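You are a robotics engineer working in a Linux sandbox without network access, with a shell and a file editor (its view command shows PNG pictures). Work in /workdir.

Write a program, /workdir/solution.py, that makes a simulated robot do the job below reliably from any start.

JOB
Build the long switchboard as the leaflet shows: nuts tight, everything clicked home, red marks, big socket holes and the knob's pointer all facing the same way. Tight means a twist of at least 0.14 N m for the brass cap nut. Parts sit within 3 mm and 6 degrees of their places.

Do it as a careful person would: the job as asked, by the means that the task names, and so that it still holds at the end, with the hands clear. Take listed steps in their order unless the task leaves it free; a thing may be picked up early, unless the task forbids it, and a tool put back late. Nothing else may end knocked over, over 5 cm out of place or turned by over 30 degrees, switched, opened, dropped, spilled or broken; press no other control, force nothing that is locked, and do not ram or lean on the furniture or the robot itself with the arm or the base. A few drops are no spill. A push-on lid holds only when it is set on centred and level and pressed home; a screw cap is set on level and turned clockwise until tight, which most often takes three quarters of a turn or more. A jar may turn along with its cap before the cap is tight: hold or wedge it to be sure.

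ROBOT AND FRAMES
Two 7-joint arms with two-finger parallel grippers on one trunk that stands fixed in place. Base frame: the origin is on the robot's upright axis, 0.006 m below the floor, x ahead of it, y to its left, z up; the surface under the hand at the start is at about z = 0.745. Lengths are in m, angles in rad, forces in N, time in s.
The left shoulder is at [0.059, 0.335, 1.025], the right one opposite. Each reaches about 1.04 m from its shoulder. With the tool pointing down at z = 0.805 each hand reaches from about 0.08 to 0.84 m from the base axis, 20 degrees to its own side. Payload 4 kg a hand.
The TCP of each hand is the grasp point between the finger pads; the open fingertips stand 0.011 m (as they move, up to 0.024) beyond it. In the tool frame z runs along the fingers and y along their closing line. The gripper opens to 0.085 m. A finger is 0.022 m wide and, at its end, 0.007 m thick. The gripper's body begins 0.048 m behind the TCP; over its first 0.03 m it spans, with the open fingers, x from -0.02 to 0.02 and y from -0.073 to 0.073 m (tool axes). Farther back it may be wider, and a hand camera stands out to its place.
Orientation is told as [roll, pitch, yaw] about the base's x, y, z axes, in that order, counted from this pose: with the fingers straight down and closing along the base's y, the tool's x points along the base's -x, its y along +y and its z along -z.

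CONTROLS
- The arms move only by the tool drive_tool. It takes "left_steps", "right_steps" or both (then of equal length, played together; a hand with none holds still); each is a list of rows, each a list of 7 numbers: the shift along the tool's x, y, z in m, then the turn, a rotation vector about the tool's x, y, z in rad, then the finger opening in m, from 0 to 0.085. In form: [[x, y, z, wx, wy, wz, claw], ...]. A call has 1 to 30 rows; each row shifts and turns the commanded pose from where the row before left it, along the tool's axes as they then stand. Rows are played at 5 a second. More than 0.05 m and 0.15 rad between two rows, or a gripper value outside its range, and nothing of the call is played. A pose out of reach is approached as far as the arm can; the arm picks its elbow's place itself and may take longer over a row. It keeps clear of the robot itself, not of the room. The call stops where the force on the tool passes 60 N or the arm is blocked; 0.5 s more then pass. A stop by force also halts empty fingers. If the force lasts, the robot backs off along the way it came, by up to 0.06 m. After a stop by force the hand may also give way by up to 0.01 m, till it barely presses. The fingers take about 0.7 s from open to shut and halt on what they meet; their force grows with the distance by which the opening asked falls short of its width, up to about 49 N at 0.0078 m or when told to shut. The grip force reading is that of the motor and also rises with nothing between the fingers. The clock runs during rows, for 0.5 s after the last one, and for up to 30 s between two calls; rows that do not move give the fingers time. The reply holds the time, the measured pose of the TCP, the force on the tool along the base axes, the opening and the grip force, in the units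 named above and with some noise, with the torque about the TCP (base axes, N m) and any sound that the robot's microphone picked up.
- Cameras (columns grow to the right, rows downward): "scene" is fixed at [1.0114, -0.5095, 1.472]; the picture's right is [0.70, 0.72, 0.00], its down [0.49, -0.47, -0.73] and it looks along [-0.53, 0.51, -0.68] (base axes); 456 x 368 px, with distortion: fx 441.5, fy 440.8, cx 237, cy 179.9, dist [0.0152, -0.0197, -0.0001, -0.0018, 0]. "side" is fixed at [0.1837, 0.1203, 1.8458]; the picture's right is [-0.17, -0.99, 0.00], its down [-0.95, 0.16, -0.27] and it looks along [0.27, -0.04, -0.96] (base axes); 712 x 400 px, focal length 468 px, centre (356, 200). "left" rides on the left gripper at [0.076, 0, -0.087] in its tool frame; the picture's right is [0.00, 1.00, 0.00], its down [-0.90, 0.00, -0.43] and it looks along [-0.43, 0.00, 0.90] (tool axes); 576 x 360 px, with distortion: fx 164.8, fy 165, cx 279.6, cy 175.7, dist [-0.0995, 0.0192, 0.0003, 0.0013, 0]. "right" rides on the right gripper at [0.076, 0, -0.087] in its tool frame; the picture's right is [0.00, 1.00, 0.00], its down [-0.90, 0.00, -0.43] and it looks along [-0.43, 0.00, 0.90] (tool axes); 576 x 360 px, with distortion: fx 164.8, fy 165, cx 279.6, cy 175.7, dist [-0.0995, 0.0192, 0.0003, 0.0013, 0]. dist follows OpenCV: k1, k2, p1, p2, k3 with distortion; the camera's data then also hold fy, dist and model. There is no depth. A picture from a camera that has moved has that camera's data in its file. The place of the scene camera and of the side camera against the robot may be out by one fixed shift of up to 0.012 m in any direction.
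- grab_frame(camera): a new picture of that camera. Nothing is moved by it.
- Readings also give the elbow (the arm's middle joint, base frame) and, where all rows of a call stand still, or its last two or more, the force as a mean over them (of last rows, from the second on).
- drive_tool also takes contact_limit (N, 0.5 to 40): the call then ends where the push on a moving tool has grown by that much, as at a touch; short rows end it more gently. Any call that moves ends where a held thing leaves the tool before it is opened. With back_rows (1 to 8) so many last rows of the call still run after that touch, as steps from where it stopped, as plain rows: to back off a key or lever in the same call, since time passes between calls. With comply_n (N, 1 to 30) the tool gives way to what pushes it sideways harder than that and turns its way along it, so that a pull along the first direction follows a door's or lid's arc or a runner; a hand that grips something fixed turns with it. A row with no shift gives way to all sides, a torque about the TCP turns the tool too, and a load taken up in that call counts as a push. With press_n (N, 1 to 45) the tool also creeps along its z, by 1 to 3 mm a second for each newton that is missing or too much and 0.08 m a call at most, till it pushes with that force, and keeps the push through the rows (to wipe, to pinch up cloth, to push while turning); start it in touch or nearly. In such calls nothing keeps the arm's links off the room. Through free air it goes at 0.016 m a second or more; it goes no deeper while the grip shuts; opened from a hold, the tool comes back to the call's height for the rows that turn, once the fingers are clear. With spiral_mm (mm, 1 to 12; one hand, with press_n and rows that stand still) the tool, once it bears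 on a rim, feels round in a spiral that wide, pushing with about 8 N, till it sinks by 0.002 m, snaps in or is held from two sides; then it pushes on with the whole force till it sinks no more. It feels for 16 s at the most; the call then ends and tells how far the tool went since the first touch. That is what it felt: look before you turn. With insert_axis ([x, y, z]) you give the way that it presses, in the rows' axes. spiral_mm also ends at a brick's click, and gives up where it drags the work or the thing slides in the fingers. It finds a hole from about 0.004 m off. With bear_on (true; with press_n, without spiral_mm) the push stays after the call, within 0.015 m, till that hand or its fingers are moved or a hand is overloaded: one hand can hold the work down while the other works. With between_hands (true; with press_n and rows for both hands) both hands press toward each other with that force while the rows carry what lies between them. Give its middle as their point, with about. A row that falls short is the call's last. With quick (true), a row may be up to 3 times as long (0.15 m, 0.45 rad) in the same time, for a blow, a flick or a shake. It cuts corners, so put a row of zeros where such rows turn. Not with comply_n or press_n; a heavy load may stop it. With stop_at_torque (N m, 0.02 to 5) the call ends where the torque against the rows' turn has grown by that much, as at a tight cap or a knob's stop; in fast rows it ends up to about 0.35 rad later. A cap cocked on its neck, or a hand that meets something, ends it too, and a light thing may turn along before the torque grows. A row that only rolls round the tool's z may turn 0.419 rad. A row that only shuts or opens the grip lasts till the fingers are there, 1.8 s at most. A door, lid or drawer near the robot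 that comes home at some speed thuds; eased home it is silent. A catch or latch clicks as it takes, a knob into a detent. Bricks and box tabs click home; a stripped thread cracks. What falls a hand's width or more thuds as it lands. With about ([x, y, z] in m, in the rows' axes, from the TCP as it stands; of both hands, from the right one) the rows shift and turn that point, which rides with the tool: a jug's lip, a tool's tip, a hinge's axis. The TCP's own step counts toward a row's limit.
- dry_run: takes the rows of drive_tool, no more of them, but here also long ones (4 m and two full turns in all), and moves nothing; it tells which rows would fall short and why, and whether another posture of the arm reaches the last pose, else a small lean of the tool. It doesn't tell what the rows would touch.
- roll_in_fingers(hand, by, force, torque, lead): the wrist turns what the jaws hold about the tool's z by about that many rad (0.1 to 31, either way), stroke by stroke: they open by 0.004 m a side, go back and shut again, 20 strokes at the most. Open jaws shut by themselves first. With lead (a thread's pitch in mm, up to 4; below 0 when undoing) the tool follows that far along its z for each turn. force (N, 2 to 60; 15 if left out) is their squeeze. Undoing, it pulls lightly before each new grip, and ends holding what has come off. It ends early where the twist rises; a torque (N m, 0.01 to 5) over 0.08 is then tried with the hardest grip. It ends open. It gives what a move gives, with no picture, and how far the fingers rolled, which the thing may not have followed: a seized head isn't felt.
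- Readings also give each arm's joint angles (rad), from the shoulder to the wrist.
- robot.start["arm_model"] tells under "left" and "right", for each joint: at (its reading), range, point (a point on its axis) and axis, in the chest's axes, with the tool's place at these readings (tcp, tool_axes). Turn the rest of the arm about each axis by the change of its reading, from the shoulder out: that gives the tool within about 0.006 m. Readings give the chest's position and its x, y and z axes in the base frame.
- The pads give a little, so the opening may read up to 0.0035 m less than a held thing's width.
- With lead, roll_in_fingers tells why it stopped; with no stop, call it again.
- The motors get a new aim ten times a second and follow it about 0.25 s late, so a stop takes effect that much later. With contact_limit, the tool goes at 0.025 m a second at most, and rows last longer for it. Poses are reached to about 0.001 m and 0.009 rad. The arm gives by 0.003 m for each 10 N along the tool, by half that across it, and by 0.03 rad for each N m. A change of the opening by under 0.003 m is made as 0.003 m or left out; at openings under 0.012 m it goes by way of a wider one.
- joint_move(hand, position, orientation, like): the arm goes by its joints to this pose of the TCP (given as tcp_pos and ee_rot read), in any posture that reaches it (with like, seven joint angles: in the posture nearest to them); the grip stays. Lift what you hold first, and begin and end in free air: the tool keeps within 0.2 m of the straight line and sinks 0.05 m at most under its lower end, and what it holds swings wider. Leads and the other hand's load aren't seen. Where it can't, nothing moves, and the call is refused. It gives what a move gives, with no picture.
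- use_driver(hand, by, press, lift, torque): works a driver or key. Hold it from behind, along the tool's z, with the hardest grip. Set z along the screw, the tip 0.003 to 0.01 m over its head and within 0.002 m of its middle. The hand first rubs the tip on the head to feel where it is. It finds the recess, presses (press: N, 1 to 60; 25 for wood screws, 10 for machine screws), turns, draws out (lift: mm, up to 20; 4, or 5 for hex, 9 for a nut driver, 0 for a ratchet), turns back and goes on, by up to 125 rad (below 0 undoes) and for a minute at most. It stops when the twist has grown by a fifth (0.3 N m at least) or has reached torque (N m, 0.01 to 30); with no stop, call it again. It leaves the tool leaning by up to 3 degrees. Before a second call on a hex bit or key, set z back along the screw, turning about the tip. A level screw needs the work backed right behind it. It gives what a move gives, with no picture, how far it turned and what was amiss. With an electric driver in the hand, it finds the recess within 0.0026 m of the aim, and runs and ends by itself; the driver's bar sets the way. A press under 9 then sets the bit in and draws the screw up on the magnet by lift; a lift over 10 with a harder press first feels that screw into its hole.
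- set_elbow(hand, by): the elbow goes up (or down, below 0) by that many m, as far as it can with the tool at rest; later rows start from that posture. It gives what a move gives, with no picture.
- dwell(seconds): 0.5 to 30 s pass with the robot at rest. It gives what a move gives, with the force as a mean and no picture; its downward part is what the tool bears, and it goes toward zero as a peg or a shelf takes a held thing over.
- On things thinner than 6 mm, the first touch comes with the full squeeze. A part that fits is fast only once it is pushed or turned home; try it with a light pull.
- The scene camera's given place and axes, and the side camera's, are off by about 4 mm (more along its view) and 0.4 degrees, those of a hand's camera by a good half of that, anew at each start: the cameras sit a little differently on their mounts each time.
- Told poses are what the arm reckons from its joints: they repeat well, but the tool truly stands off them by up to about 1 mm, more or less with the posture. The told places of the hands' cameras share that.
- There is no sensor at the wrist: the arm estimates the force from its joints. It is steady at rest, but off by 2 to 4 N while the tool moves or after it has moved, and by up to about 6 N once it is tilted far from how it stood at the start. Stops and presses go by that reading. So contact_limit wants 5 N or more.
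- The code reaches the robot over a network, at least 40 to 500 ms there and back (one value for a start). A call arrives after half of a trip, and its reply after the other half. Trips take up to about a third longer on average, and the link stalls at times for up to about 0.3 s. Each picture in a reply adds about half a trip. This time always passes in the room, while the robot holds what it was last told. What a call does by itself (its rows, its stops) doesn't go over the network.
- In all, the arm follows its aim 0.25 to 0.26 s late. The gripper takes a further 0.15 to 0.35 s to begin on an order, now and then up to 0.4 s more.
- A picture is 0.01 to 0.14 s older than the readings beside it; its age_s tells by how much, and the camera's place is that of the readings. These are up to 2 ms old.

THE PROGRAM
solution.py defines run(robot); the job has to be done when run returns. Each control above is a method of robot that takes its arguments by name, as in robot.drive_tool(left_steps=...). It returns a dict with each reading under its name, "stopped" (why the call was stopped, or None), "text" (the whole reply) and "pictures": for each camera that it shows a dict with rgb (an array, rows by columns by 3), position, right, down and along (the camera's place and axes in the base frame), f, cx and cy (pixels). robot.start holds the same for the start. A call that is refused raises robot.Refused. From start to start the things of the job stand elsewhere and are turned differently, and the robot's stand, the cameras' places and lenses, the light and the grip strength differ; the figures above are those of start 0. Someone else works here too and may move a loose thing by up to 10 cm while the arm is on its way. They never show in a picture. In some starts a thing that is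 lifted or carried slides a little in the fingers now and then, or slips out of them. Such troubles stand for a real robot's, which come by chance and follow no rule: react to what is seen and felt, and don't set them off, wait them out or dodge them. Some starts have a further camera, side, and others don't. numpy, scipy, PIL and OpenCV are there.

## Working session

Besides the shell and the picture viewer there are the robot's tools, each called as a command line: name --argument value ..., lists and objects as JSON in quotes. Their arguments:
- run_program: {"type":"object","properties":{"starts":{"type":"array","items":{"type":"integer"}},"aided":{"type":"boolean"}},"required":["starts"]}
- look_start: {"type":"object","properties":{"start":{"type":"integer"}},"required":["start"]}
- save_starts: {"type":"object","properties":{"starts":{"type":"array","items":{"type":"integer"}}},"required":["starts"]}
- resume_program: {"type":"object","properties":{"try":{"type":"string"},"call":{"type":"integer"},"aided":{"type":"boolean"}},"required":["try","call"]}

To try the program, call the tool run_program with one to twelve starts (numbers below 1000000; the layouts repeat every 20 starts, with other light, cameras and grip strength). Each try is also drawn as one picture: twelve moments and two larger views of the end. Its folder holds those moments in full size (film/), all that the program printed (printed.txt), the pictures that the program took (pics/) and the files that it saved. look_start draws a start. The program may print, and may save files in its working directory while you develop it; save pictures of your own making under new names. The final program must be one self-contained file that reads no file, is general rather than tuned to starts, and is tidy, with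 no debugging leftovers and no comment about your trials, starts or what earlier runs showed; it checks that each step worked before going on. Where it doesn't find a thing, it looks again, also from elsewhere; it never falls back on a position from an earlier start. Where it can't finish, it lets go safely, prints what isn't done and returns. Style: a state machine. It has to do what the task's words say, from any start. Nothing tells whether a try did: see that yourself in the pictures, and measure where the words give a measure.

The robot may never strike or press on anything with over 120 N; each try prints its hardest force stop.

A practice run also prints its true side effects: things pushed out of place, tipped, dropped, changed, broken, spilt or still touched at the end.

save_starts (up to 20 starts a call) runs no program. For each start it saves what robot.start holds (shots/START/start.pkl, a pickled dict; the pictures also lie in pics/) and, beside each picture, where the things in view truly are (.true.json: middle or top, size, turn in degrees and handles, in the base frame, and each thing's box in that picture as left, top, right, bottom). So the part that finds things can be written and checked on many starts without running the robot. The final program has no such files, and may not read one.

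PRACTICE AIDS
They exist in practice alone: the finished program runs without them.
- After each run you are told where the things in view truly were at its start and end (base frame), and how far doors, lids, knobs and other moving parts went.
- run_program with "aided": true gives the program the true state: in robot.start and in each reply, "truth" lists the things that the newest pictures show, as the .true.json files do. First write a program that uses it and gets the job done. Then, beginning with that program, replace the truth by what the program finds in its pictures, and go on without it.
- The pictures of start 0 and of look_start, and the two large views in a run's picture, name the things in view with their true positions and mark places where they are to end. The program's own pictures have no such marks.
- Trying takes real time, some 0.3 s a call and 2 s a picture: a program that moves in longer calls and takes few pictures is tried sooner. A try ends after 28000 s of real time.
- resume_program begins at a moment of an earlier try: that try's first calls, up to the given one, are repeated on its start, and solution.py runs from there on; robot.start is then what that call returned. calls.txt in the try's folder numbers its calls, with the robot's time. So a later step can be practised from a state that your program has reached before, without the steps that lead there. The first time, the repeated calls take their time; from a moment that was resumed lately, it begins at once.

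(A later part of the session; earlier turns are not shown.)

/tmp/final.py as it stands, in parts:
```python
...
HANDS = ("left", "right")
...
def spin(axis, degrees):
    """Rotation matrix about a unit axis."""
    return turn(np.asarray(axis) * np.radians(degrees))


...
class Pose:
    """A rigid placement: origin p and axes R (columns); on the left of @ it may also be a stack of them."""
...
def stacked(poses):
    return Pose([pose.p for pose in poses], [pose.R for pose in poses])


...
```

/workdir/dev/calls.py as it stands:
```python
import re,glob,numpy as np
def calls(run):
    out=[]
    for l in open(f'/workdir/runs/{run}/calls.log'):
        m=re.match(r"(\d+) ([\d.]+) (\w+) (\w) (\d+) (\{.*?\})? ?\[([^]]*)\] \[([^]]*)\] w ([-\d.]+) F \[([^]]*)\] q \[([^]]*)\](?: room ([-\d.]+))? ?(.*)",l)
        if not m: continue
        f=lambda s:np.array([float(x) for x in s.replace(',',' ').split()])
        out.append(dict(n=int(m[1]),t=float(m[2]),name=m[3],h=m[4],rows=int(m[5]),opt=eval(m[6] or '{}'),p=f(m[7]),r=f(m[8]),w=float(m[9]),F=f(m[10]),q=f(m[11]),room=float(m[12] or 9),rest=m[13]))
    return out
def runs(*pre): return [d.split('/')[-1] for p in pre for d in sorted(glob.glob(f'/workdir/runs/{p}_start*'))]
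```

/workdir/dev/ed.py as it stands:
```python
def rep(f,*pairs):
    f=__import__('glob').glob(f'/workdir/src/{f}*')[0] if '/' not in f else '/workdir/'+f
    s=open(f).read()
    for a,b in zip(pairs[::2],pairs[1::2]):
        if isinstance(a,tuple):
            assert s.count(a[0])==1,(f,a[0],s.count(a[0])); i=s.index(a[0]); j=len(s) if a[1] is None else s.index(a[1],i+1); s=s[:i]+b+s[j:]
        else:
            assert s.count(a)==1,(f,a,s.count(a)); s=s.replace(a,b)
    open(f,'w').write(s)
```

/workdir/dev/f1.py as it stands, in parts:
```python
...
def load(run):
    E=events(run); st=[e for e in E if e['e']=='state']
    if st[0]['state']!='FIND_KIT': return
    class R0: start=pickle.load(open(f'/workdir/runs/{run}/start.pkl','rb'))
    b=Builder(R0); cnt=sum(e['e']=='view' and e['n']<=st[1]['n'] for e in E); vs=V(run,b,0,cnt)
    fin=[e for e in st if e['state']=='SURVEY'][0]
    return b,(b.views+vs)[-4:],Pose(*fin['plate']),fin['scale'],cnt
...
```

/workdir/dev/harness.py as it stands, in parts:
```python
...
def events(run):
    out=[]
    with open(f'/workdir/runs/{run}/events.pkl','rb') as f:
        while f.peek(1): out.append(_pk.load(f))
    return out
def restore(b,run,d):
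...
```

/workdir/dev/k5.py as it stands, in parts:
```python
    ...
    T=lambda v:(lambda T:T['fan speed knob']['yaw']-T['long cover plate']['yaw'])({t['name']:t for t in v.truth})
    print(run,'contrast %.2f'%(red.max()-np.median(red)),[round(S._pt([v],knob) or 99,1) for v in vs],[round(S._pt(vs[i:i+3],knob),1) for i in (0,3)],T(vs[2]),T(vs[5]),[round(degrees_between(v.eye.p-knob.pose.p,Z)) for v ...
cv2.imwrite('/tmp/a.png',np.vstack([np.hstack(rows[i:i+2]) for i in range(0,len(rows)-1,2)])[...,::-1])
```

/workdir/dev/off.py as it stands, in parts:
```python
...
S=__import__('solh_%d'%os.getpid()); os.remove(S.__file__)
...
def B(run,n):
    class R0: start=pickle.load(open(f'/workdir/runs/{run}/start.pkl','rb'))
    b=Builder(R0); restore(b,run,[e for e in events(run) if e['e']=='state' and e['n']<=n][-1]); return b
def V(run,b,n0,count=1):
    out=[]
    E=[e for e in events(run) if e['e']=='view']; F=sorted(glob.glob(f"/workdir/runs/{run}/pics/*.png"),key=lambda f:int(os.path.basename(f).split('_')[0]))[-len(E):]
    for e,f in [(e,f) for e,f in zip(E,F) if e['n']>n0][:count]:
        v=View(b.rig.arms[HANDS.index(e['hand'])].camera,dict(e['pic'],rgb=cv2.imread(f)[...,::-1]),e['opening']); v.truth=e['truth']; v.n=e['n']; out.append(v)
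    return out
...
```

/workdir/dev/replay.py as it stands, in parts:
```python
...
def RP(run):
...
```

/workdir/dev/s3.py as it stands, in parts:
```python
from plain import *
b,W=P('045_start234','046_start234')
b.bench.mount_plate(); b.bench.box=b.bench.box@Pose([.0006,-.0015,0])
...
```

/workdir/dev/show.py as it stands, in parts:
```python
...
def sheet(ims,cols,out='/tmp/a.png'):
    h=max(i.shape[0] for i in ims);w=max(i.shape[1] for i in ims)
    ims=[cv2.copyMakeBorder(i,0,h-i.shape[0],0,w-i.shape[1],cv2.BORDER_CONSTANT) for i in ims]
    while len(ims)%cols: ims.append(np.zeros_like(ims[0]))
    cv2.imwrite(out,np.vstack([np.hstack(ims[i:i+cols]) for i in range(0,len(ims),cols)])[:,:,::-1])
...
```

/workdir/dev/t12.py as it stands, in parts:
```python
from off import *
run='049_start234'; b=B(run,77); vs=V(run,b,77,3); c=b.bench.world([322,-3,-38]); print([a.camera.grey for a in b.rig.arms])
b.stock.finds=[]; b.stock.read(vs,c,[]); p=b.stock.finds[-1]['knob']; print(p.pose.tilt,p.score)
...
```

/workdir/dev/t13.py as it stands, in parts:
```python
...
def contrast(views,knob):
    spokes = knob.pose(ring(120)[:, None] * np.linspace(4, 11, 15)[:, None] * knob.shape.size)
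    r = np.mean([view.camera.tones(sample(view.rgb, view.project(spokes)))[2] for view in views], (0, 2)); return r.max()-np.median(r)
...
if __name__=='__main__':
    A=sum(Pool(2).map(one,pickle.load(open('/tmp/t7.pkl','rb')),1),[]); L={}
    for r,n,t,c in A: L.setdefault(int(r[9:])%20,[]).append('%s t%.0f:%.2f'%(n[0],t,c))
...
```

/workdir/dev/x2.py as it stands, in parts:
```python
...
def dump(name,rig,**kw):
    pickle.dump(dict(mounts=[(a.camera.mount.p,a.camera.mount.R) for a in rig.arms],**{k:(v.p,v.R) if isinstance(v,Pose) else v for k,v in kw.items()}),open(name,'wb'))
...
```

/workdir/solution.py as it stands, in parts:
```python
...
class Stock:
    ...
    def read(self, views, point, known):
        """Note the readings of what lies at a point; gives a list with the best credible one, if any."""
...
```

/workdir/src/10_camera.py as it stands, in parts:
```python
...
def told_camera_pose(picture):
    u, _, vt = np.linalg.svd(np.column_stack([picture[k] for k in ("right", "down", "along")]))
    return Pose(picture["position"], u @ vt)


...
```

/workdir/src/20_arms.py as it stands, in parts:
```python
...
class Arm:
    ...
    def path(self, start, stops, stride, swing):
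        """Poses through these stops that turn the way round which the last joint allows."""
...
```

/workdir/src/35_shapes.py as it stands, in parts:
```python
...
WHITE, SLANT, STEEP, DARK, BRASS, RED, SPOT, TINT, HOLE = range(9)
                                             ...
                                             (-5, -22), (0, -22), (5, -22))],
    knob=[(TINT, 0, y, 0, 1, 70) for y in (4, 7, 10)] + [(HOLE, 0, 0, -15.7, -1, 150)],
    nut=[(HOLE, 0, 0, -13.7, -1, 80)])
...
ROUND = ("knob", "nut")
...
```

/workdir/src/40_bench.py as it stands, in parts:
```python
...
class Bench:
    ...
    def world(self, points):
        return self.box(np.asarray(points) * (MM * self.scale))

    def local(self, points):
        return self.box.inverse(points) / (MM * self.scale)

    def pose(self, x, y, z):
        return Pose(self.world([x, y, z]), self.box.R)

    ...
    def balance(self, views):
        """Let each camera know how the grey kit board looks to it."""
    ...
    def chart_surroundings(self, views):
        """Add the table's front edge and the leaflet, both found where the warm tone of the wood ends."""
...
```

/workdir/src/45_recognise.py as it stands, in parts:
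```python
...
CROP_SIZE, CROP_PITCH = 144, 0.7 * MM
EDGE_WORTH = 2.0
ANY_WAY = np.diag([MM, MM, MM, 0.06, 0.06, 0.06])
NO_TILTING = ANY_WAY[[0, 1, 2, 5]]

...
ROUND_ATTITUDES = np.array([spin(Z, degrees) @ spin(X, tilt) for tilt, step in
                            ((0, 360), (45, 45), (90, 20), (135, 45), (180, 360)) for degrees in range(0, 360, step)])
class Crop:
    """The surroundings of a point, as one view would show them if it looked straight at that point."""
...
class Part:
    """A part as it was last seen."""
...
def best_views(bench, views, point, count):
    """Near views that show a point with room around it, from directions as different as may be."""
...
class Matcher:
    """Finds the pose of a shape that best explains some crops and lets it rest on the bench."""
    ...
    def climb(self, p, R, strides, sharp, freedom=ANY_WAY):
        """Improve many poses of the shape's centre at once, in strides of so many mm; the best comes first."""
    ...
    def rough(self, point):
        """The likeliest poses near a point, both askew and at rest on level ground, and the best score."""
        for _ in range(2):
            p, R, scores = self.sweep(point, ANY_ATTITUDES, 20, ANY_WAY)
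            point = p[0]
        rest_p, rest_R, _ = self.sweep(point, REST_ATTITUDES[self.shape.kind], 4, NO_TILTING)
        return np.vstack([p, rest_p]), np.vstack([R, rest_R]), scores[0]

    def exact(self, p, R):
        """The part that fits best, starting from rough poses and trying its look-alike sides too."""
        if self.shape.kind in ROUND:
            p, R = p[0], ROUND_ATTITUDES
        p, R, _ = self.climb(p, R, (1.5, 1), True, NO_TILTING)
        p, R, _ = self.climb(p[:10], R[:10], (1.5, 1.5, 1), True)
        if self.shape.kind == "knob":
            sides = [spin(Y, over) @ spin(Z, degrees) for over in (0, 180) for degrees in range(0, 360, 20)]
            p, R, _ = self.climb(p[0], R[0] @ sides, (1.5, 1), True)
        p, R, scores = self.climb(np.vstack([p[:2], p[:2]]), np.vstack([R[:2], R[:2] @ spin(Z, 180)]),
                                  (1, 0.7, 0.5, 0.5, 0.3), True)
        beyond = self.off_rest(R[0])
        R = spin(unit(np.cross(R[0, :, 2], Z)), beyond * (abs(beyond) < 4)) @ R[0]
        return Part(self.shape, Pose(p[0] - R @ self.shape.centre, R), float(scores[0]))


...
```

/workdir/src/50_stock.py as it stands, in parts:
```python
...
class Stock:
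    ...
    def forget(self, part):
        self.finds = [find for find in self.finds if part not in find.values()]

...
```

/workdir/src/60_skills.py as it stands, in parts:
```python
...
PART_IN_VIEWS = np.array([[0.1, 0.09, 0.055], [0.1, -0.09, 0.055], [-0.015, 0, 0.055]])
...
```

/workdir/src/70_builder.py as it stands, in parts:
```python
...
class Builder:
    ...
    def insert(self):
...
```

```bash
cd /workdir/dev && cat > t14.py <<'EOF'
from t13 import *
b,W,i=RP('045_start234'); vs=W(i,18); b.bench.balance(vs); b.bench.chart_surroundings(vs); c=b.bench.world([322,-3,-38]); sets=[best_views(b.bench,vs,c,3)]
tools=[told_camera_pose(json.load(open(f)))@b.rig.arms[HANDS.index(h)].camera.told_mount.inverse for f,h in zip(W.F,W.H)]
for k in range(i+18,len(tools)-2):
    P=np.array([t(o) for t,o in zip(tools[k:k+3],PART_IN_VIEWS)])
    if np.abs(P[:,:2]-c[:2]).max()<.02: sets.append(W(k,3)); print(W.N[k])
ims=[]
for vs in sets:
  for wt in (.62,-9):
    S.WHITE_TONE=wt
    for v in vs: v.evidence=None
    crops=[Crop(b.bench,v,c) for v in vs]; sh=b.stock.shapes['knob']; m=Matcher(b.bench,crops,sh); o=[]
    for over in (0,135,180):
        P,R,s=m.climb(c,np.array([spin(Z,d)@spin(Y,over) for d in range(0,360,20)]),(1.5,1,.7,.5),True); p=Part(sh,Pose(P[0]-R[0]@sh.centre,R[0])); o.append('t%.0f %.0f'%(p.pose.tilt,s[0]))
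        if not over: o.append('contrast %.2f'%contrast(vs,p))
    print(wt,*o,sep=' | ')
    if wt>0: ims+=[up(cr.rgb[36:-36,36:-36],2) for cr in crops]+[up(np.uint8(np.dstack([np.clip((cr.paints[k*144:][:144]+.3)*200,0,255)]*3))[36:-36,36:-36],2) for k in (TINT,HOLE) for cr in crops]
sheet(ims,9)
G=[]
for a in pickle.load(open('/tmp/t7.pkl','rb')):
    b,W,i=RP(a[0]); b.bench.balance(W(i,18)); G+=[int(x.camera.grey[1]) for x in b.rig.arms]
print(sorted(G)[:5],sorted(G)[-12:])
EOF
python t14.py
```

```text
1591
0.62 | t0 326 | contrast 0.10 | t147 282 | t179 379
-9 | t0 259 | contrast 0.10 | t154 266 | t179 338
0.62 | t1 498 | contrast 0.20 | t131 363 | t179 450
-9 | t1 474 | contrast 0.23 | t133 348 | t179 427
[74, 78, 79, 80, 81] [127, 128, 128, 128, 129, 135, 135, 136, 138, 140, 142, 178]
```

View /tmp/a.png

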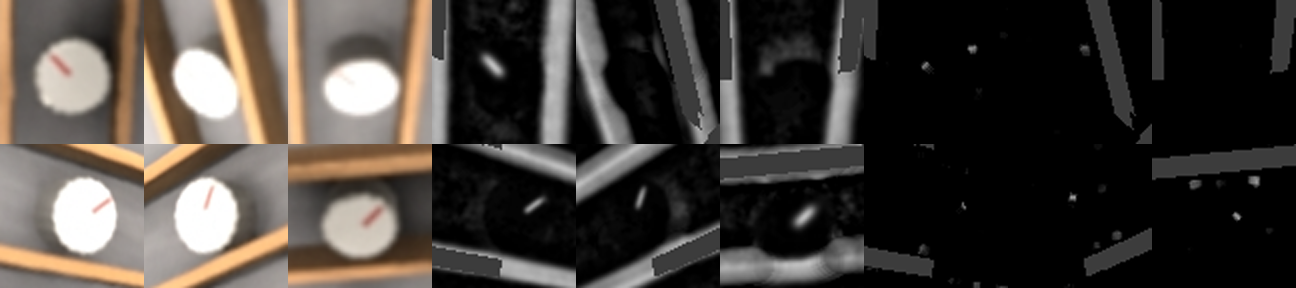

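```bash
cd /workdir/dev && cat > t15.py <<'EOF'
from t13 import *
def sets():
    b,W,i=RP('045_start234'); vs=W(i,18); b.bench.balance(vs); b.bench.chart_surroundings(vs); yield b,W(W.N.index(1591),3)
    run='049_start234'; b=B(run,77); yield b,V(run,b,77,3)
rng=np.random.default_rng(0)
for b,vs in sets():
    for k in range(6):
        c=b.bench.world(np.array([322,-3,-38])+rng.normal(0,2,3)*(k>0))
        crops=[Crop(b.bench,v,c) for v in best_views(b.bench,vs,c,4)]; m=Matcher(b.bench,crops,b.stock.shapes['knob']); p,R,s=m.rough(c); q=m.exact(p,R)
        print('rough',b.bench.local(p[0]),round(Pose(R=R[0]).tilt),'rest',b.bench.local(p[20]),round(Pose(R=R[20]).tilt),'exact',b.bench.local(q.centre),round(q.pose.tilt),round(q.score),round(np.degrees(np.arctan2(q.pose.R[1,0],q.pose.R[0,0]))))
EOF
python t15.py
```

```text
rough [321.5  -2.6 -32.5] 134 rest [321.6  -3.1 -37.2] 180 exact [322.3  -2.5 -37.5] 0 499 -130
rough [321.2  -2.6 -32.6] 134 rest [321.6  -3.1 -37.2] 180 exact [322.3  -2.5 -37.6] 0 500 -130
rough [321.5  -2.5 -32.1] 133 rest [321.6  -3.3 -37.5] 180 exact [323.5  -1.5 -33.1] 137 380 -5
rough [321.5  -3.  -33.3] 140 rest [321.6  -3.1 -37.4] 180 exact [322.3  -2.5 -37.5] 0 501 -130
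rough [321.3  -2.6 -32.9] 140 rest [321.6  -3.1 -37.4] 180 exact [322.2  -2.5 -37.5] 0 500 -132
rough [321.4  -2.8 -32.6] 137 rest [321.6  -3.1 -37.3] 180 exact [323.6  -1.7 -32.8] 135 390 179
rough [321.3  -2.6 -33.3] 140 rest [321.2  -3.2 -37.9] 180 exact [321.7  -2.9 -37.7] 180 424 -142
rough [320.9  -2.2 -32.5] 145 rest [321.2  -3.2 -37.6] 180 exact [321.7  -2.9 -37.8] 180 429 149
rough [320.8  -2.3 -32.6] 145 rest [321.2  -3.2 -37.6] 180 exact [321.8  -2.9 -37.7] 180 429 -142
rough [320.8  -2.5 -33.3] 145 rest [321.2  -3.2 -37.6] 180 exact [321.7  -2.9 -37.7] 180 427 147
rough [320.9  -2.2 -32.5] 143 rest [321.2  -3.1 -37.7] 180 exact [321.8  -2.9 -37.7] 180 426 39
rough [320.8  -2.5 -33.5] 144 rest [321.2  -3.3 -37.6] 180 exact [321.7  -2.9 -37.7] 180 427 -32
```

```bash
cd /workdir/dev && cat r5.py; cat > t16.py <<'EOF'
from r5 import *
from calls import runs
def one(run):
    out=[]; E=[e for e in events(run) if e['e']=='state']
    for e,nx in zip(E,E[1:]):
        if e['state']=='LOCATE' and e['jobs'][0]['kind'] in ROUND:
            b=B(run,e['n']); restore(b,run,e); vs=[v for v in V(run,b,e['n'],12) if v.n<=nx['n']][-3:]
            if len(vs)<3: continue
            part=b.plan.part; b.stock.forget(part); others=[q for q in b.stock.loose+b.stock.fitted if np.linalg.norm(q.centre-part.centre)<.09]; c=part.centre
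            bv=best_views(b.bench,vs,c,4)
            if len(bv)<2: continue
            m=Matcher(b.bench,[Crop(b.bench,v,c,others) for v in bv],part.shape); q=m.exact(*m.rough(c)[:2])
            T=[t for v in vs for t in v.truth or [] if S._NAMES.get(t['name'])==part.kind]
            if not T: continue
            t=min(T,key=lambda t:np.linalg.norm(t['centre']-c))
            if np.linalg.norm(t['centre']-c)<.03: out.append((run,e['n'],part.kind,round(q.score),round(q.pose.tilt),t['tilt'],round(np.linalg.norm(t['centre']-q.centre)*1e3,1)))
    return out
if __name__=='__main__':
    A=sum(Pool(2).map(one,[r for a in('020','023','025','028','030','041','046') for r in runs(a)],1),[]); pickle.dump(A,open(sys.argv[1],'wb'))
    print(len(A),'down',[a for a in A if a[2]=='knob' and a[5]>120]); print('bad',*[a for a in A if abs(a[4]-a[5])>15 or a[6]>3.5],sep='\n'); print(np.mean([a[6] for a in A]))
EOF
time python t16.py /tmp/t16a.pkl
```

```text
"""Re-run every LOCATE of some runs offline and compare with the truth. usage: r5.py out.pkl run..."""
import sys; sys.path.insert(0,'/workdir/dev')
from off import *
from multiprocessing import Pool
def locates(run):
    E=[e for e in events(run) if e['e']=='state']; Vn=[e['n'] for e in events(run) if e['e']=='view']
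    return [(run,a['n'],c) for a,z in zip(E,E[1:]) if a['state']=='LOCATE' and a['jobs'][0]['kind']!='plate' for c in [sum(a['n']<n<=z['n'] for n in Vn)] if c>=3]
def truth_near(v,p):
    T=[t for t in v.truth or [] if t['name'] in S._NAMES and 'plate' not in t['name']]
    return min(T,key=lambda t:np.linalg.norm(t['centre']-p))
def err(part,t):
    c=part.shape.corners; c=part.pose((c.min(0)+c.max(0))/2); sym=SYMMETRY.get(part.kind,360 if t['tilt']<100 else 180)
    yaw=(np.degrees(np.arctan2(part.pose.R[1,0],part.pose.R[0,0]))-t['yaw']+sym/2)%sym-sym/2
    return (c-t['centre'])*1e3,yaw*(part.kind!='nut'),part.pose.tilt-t['tilt']
def case(run,n,count=3):
    b=B(run,n); views=V(run,b,n,count); return b,views,b.plan.part
def one(a):
    b,views,part=case(*a); t=truth_near(views[-1],part.centre)
    if np.linalg.norm(t['centre']-part.centre)>.03 or np.linalg.norm(np.subtract(truth_near(views[0],part.centre)['centre'],t['centre']))>.002: return None
    b.stock.forget(part); t0=time.process_time(); got=b.stock.read(views,part.centre,b.stock.loose+b.stock.fitted); kind=S._NAMES[t['name']]
    f=b.stock.finds[-1]; p=f.get(kind)
    return dict(run=a[0],n=a[1],count=a[2],kind=kind,tilt=t['tilt'],score=p and p.score,err=p and err(p,t),rival=max([(q.score,k) for k,q in f.items() if k!=kind],default=(0,'')),cpu=time.process_time()-t0,margin=p and getattr(p,'margin',0))
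def bad(r): return r['score'] is None or np.linalg.norm(r['err'][0][:2])>2.5 or abs(r['err'][0][2])>3.5 or abs(r['err'][1])>(3 if r['tilt']<20 else 8)and not 85<r['tilt']<95 or abs(r['err'][2])>7 or r['rival'][0]>r['score']
if __name__=='__main__':
    jobs=[j for pat in sys.argv[2:] for run in sorted(glob.glob(f'/workdir/runs/{pat}_start*')) for j in locates(os.path.basename(run))]
    if len(sys.argv)==2: jobs=[(r['run'],r['n'],3) for i,r in enumerate(pickle.load(open('/tmp/r5a.pkl','rb'))) if bad(r) or r['tilt']>5 and r['kind']!='carrier' or i%12==0]
    R=[r for r in Pool(2).map(one,jobs,4) if r]; pickle.dump(R,open(sys.argv[1],'wb'))
    print(len(R),'cases, cpu %.1f'%np.mean([r['cpu'] for r in R]),'bad',sum(map(bad,R)))
    for r in filter(bad,R): print(r['run'][1:3]+r['run'][9:].rjust(3),r['n'],r['kind'],'t%d'%r['tilt'],r['score'] and '%.0f %s y%.0f t%.0f'%(r['score'],*r['err']),'%.0f %s'%r['rival'])
220 down [('025_start45', 757, 'knob', 718, 180, 180, np.float64(0.7)), ('028_start9', 1015, 'knob', 743, 180, 180, np.float64(1.0))]
bad
('028_start11', 1029, 'knob', 493, 134, 0, np.float64(4.0))
0.9154545454545455
real	2m23.666s
user	2m59.212s
sys	0m3.812s
```

```bash
cd /workdir && cat > /tmp/e7.py <<'EOF'
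import sys; sys.path.insert(0,'/workdir/dev')
from ed import rep
rep('45','''            p, R = p[0], ROUND_ATTITUDES
''','''            p, R = np.repeat(p[[0, ASKEW_TRIALS]], len(ROUND_ATTITUDES), 0), np.vstack([ROUND_ATTITUDES] * 2)
''','ANY_ATTITUDES, 20, ANY_WAY','ANY_ATTITUDES, ASKEW_TRIALS, ANY_WAY','self.shape.kind], 4, NO_TILTING','self.shape.kind], RESTING_TRIALS, NO_TILTING',
'''EDGE_WORTH = 2.0
''','''EDGE_WORTH = 2.0
ASKEW_TRIALS, RESTING_TRIALS = 20, 4
''')
rep('35','(HOLE, 0, 0, -15.7, -1, 150)','(HOLE, 0, 0, -15.7, -1, 240)')
EOF
python3 /tmp/e7.py; cd dev; python t15.py | cut -d' ' -f1- | sed 's/.*exact/exact/'; time python t16.py /tmp/t16b.pkl; python - <<'EOF'
import pickle,numpy as np
a,b=[pickle.load(open('/tmp/t16%s.pkl'%x,'rb')) for x in 'ab']
for x,y in zip(a,b):
    if abs(x[3]-y[3])>15 or abs(x[4]-y[4])>5: print(x,y[3:])
EOF
```

```text
exact [322.2  -2.6 -37.5] 0 500 -129
exact [322.3  -2.5 -37.5] 0 500 -130
exact [322.3  -2.5 -37.5] 0 494 -131
exact [322.2  -2.5 -37.5] 0 501 -130
exact [322.3  -2.5 -37.5] 0 500 -132
exact [322.2  -2.5 -37.6] 0 499 -132
exact [321.7  -2.9 -37.7] 0 414 -131
exact [321.8  -2.9 -37.8] 0 415 -130
exact [321.7  -2.9 -37.7] 0 415 -131
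exact [321.8  -2.8 -37.7] 0 417 -129
exact [321.8  -2.8 -37.7] 0 416 -131
exact [321.8  -2.8 -37.7] 0 415 -131
220 down [('025_start45', 757, 'knob', 782, 180, 180, np.float64(0.7)), ('028_start9', 1015, 'knob', 806, 180, 180, np.float64(1.0))]
bad
('023_start30', 820, 'knob', 543, 136, 0, np.float64(3.0))
('023_start31', 713, 'knob', 523, 134, 0, np.float64(3.2))
('023_start34', 892, 'knob', 405, 136, 0, np.float64(3.6))
('023_start5', 802, 'knob', 548, 137, 0, np.float64(3.4))
('025_start45', 813, 'knob', 534, 136, 0, np.float64(3.1))
('025_start50', 865, 'knob', 578, 140, 0, np.float64(3.0))
('028_start11', 1029, 'knob', 532, 134, 0, np.float64(4.0))
('028_start11', 1057, 'knob', 498, 135, 0, np.float64(2.6))
('028_start6', 1206, 'knob', 502, 136, 0, np.float64(3.8))
1.0022727272727274
('020_start5', 788, 'knob', 678, 90, 86, np.float64(0.7)) (694, 90, 86, np.float64(0.7))
('023_start30', 820, 'knob', 706, 0, 0, np.float64(0.6)) (543, 136, 0, np.float64(3.0))
('023_start31', 713, 'knob', 683, 0, 0, np.float64(0.9)) (523, 134, 0, np.float64(3.2))
('023_start34', 892, 'knob', 492, 0, 0, np.float64(1.6)) (405, 136, 0, np.float64(3.6))
('023_start5', 802, 'knob', 689, 0, 0, np.float64(0.7)) (548, 137, 0, np.float64(3.4))
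('025_start45', 757, 'knob', 718, 180, 180, np.float64(0.7)) (782, 180, 180, np.float64(0.7))
('025_start45', 813, 'knob', 681, 0, 0, np.float64(1.0)) (534, 136, 0, np.float64(3.1))
('025_start50', 865, 'knob', 716, 0, 0, np.float64(1.3)) (578, 140, 0, np.float64(3.0))
('028_start11', 1029, 'knob', 493, 134, 0, np.float64(4.0)) (532, 134, 0, np.float64(4.0))
('028_start11', 1057, 'knob', 643, 0, 0, np.float64(0.3)) (498, 135, 0, np.float64(2.6))
('028_start6', 1206, 'knob', 672, 0, 0, np.float64(0.6)) (502, 136, 0, np.float64(3.8))
('028_start9', 1015, 'knob', 743, 180, 180, np.float64(1.0)) (806, 180, 180, np.float64(1.0))
real	1m55.226s
user	2m59.436s
sys	0m2.667s
```

```bash
cd /workdir && cat > /tmp/e8.py <<'EOF'
import sys; sys.path.insert(0,'/workdir/dev')
from ed import rep
rep('45','''        if self.shape.kind in ROUND:
            p, R = np.repeat(p[[0, ASKEW_TRIALS]], len(ROUND_ATTITUDES), 0), np.vstack([ROUND_ATTITUDES] * 2)
''','''        resting = Pose(p[ASKEW_TRIALS], R[ASKEW_TRIALS])
        if self.shape.kind in ROUND:
            p, R = p[0], ROUND_ATTITUDES
''','''            p, R, _ = self.climb(p[0], R[0] @ sides, (1.5, 1), True)
''','''            turned = stacked([pose @ Pose(R=side) for pose in (Pose(p[0], R[0]), resting) for side in sides])
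            p, R, _ = self.climb(turned.p, turned.R, (1.5, 1), True)
''')
EOF
python3 /tmp/e8.py; cd dev; python t15.py | sed 's/.*exact/exact/' | uniq -c -f4; sed -i "s/e\['jobs'\]\[0\]\['kind'\] in ROUND/e['jobs'][0]['kind']=='knob'/" t16.py;  python t16.py /tmp/t16b.pkl; python - <<'EOF'
import pickle,numpy as np
a,b=[[r for r in pickle.load(open('/tmp/t16%s.pkl'%x,'rb')) if r[2]=='knob'] for x in 'ab']
for x,y in zip(a,b):
    if abs(x[3]-y[3])>15 or abs(x[4]-y[4])>5: print(x,y[3:])
EOF
python t13.py | awk 'NR==6||NR==7||NR==15||/t[1-9]/'
```

```text
      1 exact [322.3  -2.5 -37.5] 0 500 -129
      1 exact [322.3  -2.6 -37.5] 0 500 -130
      1 exact [322.3  -2.6 -37.5] 0 494 -131
      1 exact [322.3  -2.5 -37.5] 0 500 -130
      1 exact [322.2  -2.5 -37.5] 0 500 -132
      1 exact [322.2  -2.5 -37.6] 0 499 -132
      1 exact [321.7  -2.9 -37.7] 0 414 -131
      1 exact [321.8  -2.9 -37.7] 0 416 -129
      1 exact [321.7  -2.9 -37.7] 0 415 -132
      1 exact [321.8  -2.9 -37.7] 0 418 -129
      1 exact [321.8  -2.8 -37.7] 0 416 -131
      1 exact [321.8  -2.9 -37.7] 0 415 -131
71 down [('025_start45', 757, 'knob', 782, 180, 180, np.float64(0.7)), ('028_start9', 1015, 'knob', 805, 180, 180, np.float64(1.0))]
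bad
1.022535211267606
('020_start5', 788, 'knob', 678, 90, 86, np.float64(0.7)) (697, 90, 86, np.float64(0.7))
('025_start45', 757, 'knob', 718, 180, 180, np.float64(0.7)) (782, 180, 180, np.float64(0.7))
('028_start11', 1029, 'knob', 493, 134, 0, np.float64(4.0)) (636, 0, 0, np.float64(0.7))
('028_start9', 1015, 'knob', 743, 180, 180, np.float64(1.0)) (805, 180, 180, np.float64(1.0))
5  s t90:0.01  c t86:0.10  s t86:0.01  c t90:0.09  s t90:0.01  c t90:0.11  s t90:0.02  c t90:0.14
6  s t42:0.11  c t37:0.37  s t39:0.06  c t35:0.26  s t42:0.07  c t36:0.26  s t41:0.11  c t37:0.42
14  s t0:0.35  c t0:0.52  s t0:0.33  c t0:0.50  s t180:0.10  c t0:0.20
```

```bash
cd /workdir && cat src/*.py > solution.py && cp solution.py /tmp/solution_v6.py && python -c "import ast;ast.parse(open('solution.py').read())" && awk 'length>120' solution.py; grep -n "open(\|pickle\|/workdir" solution.py
```

```text
(no output)
```

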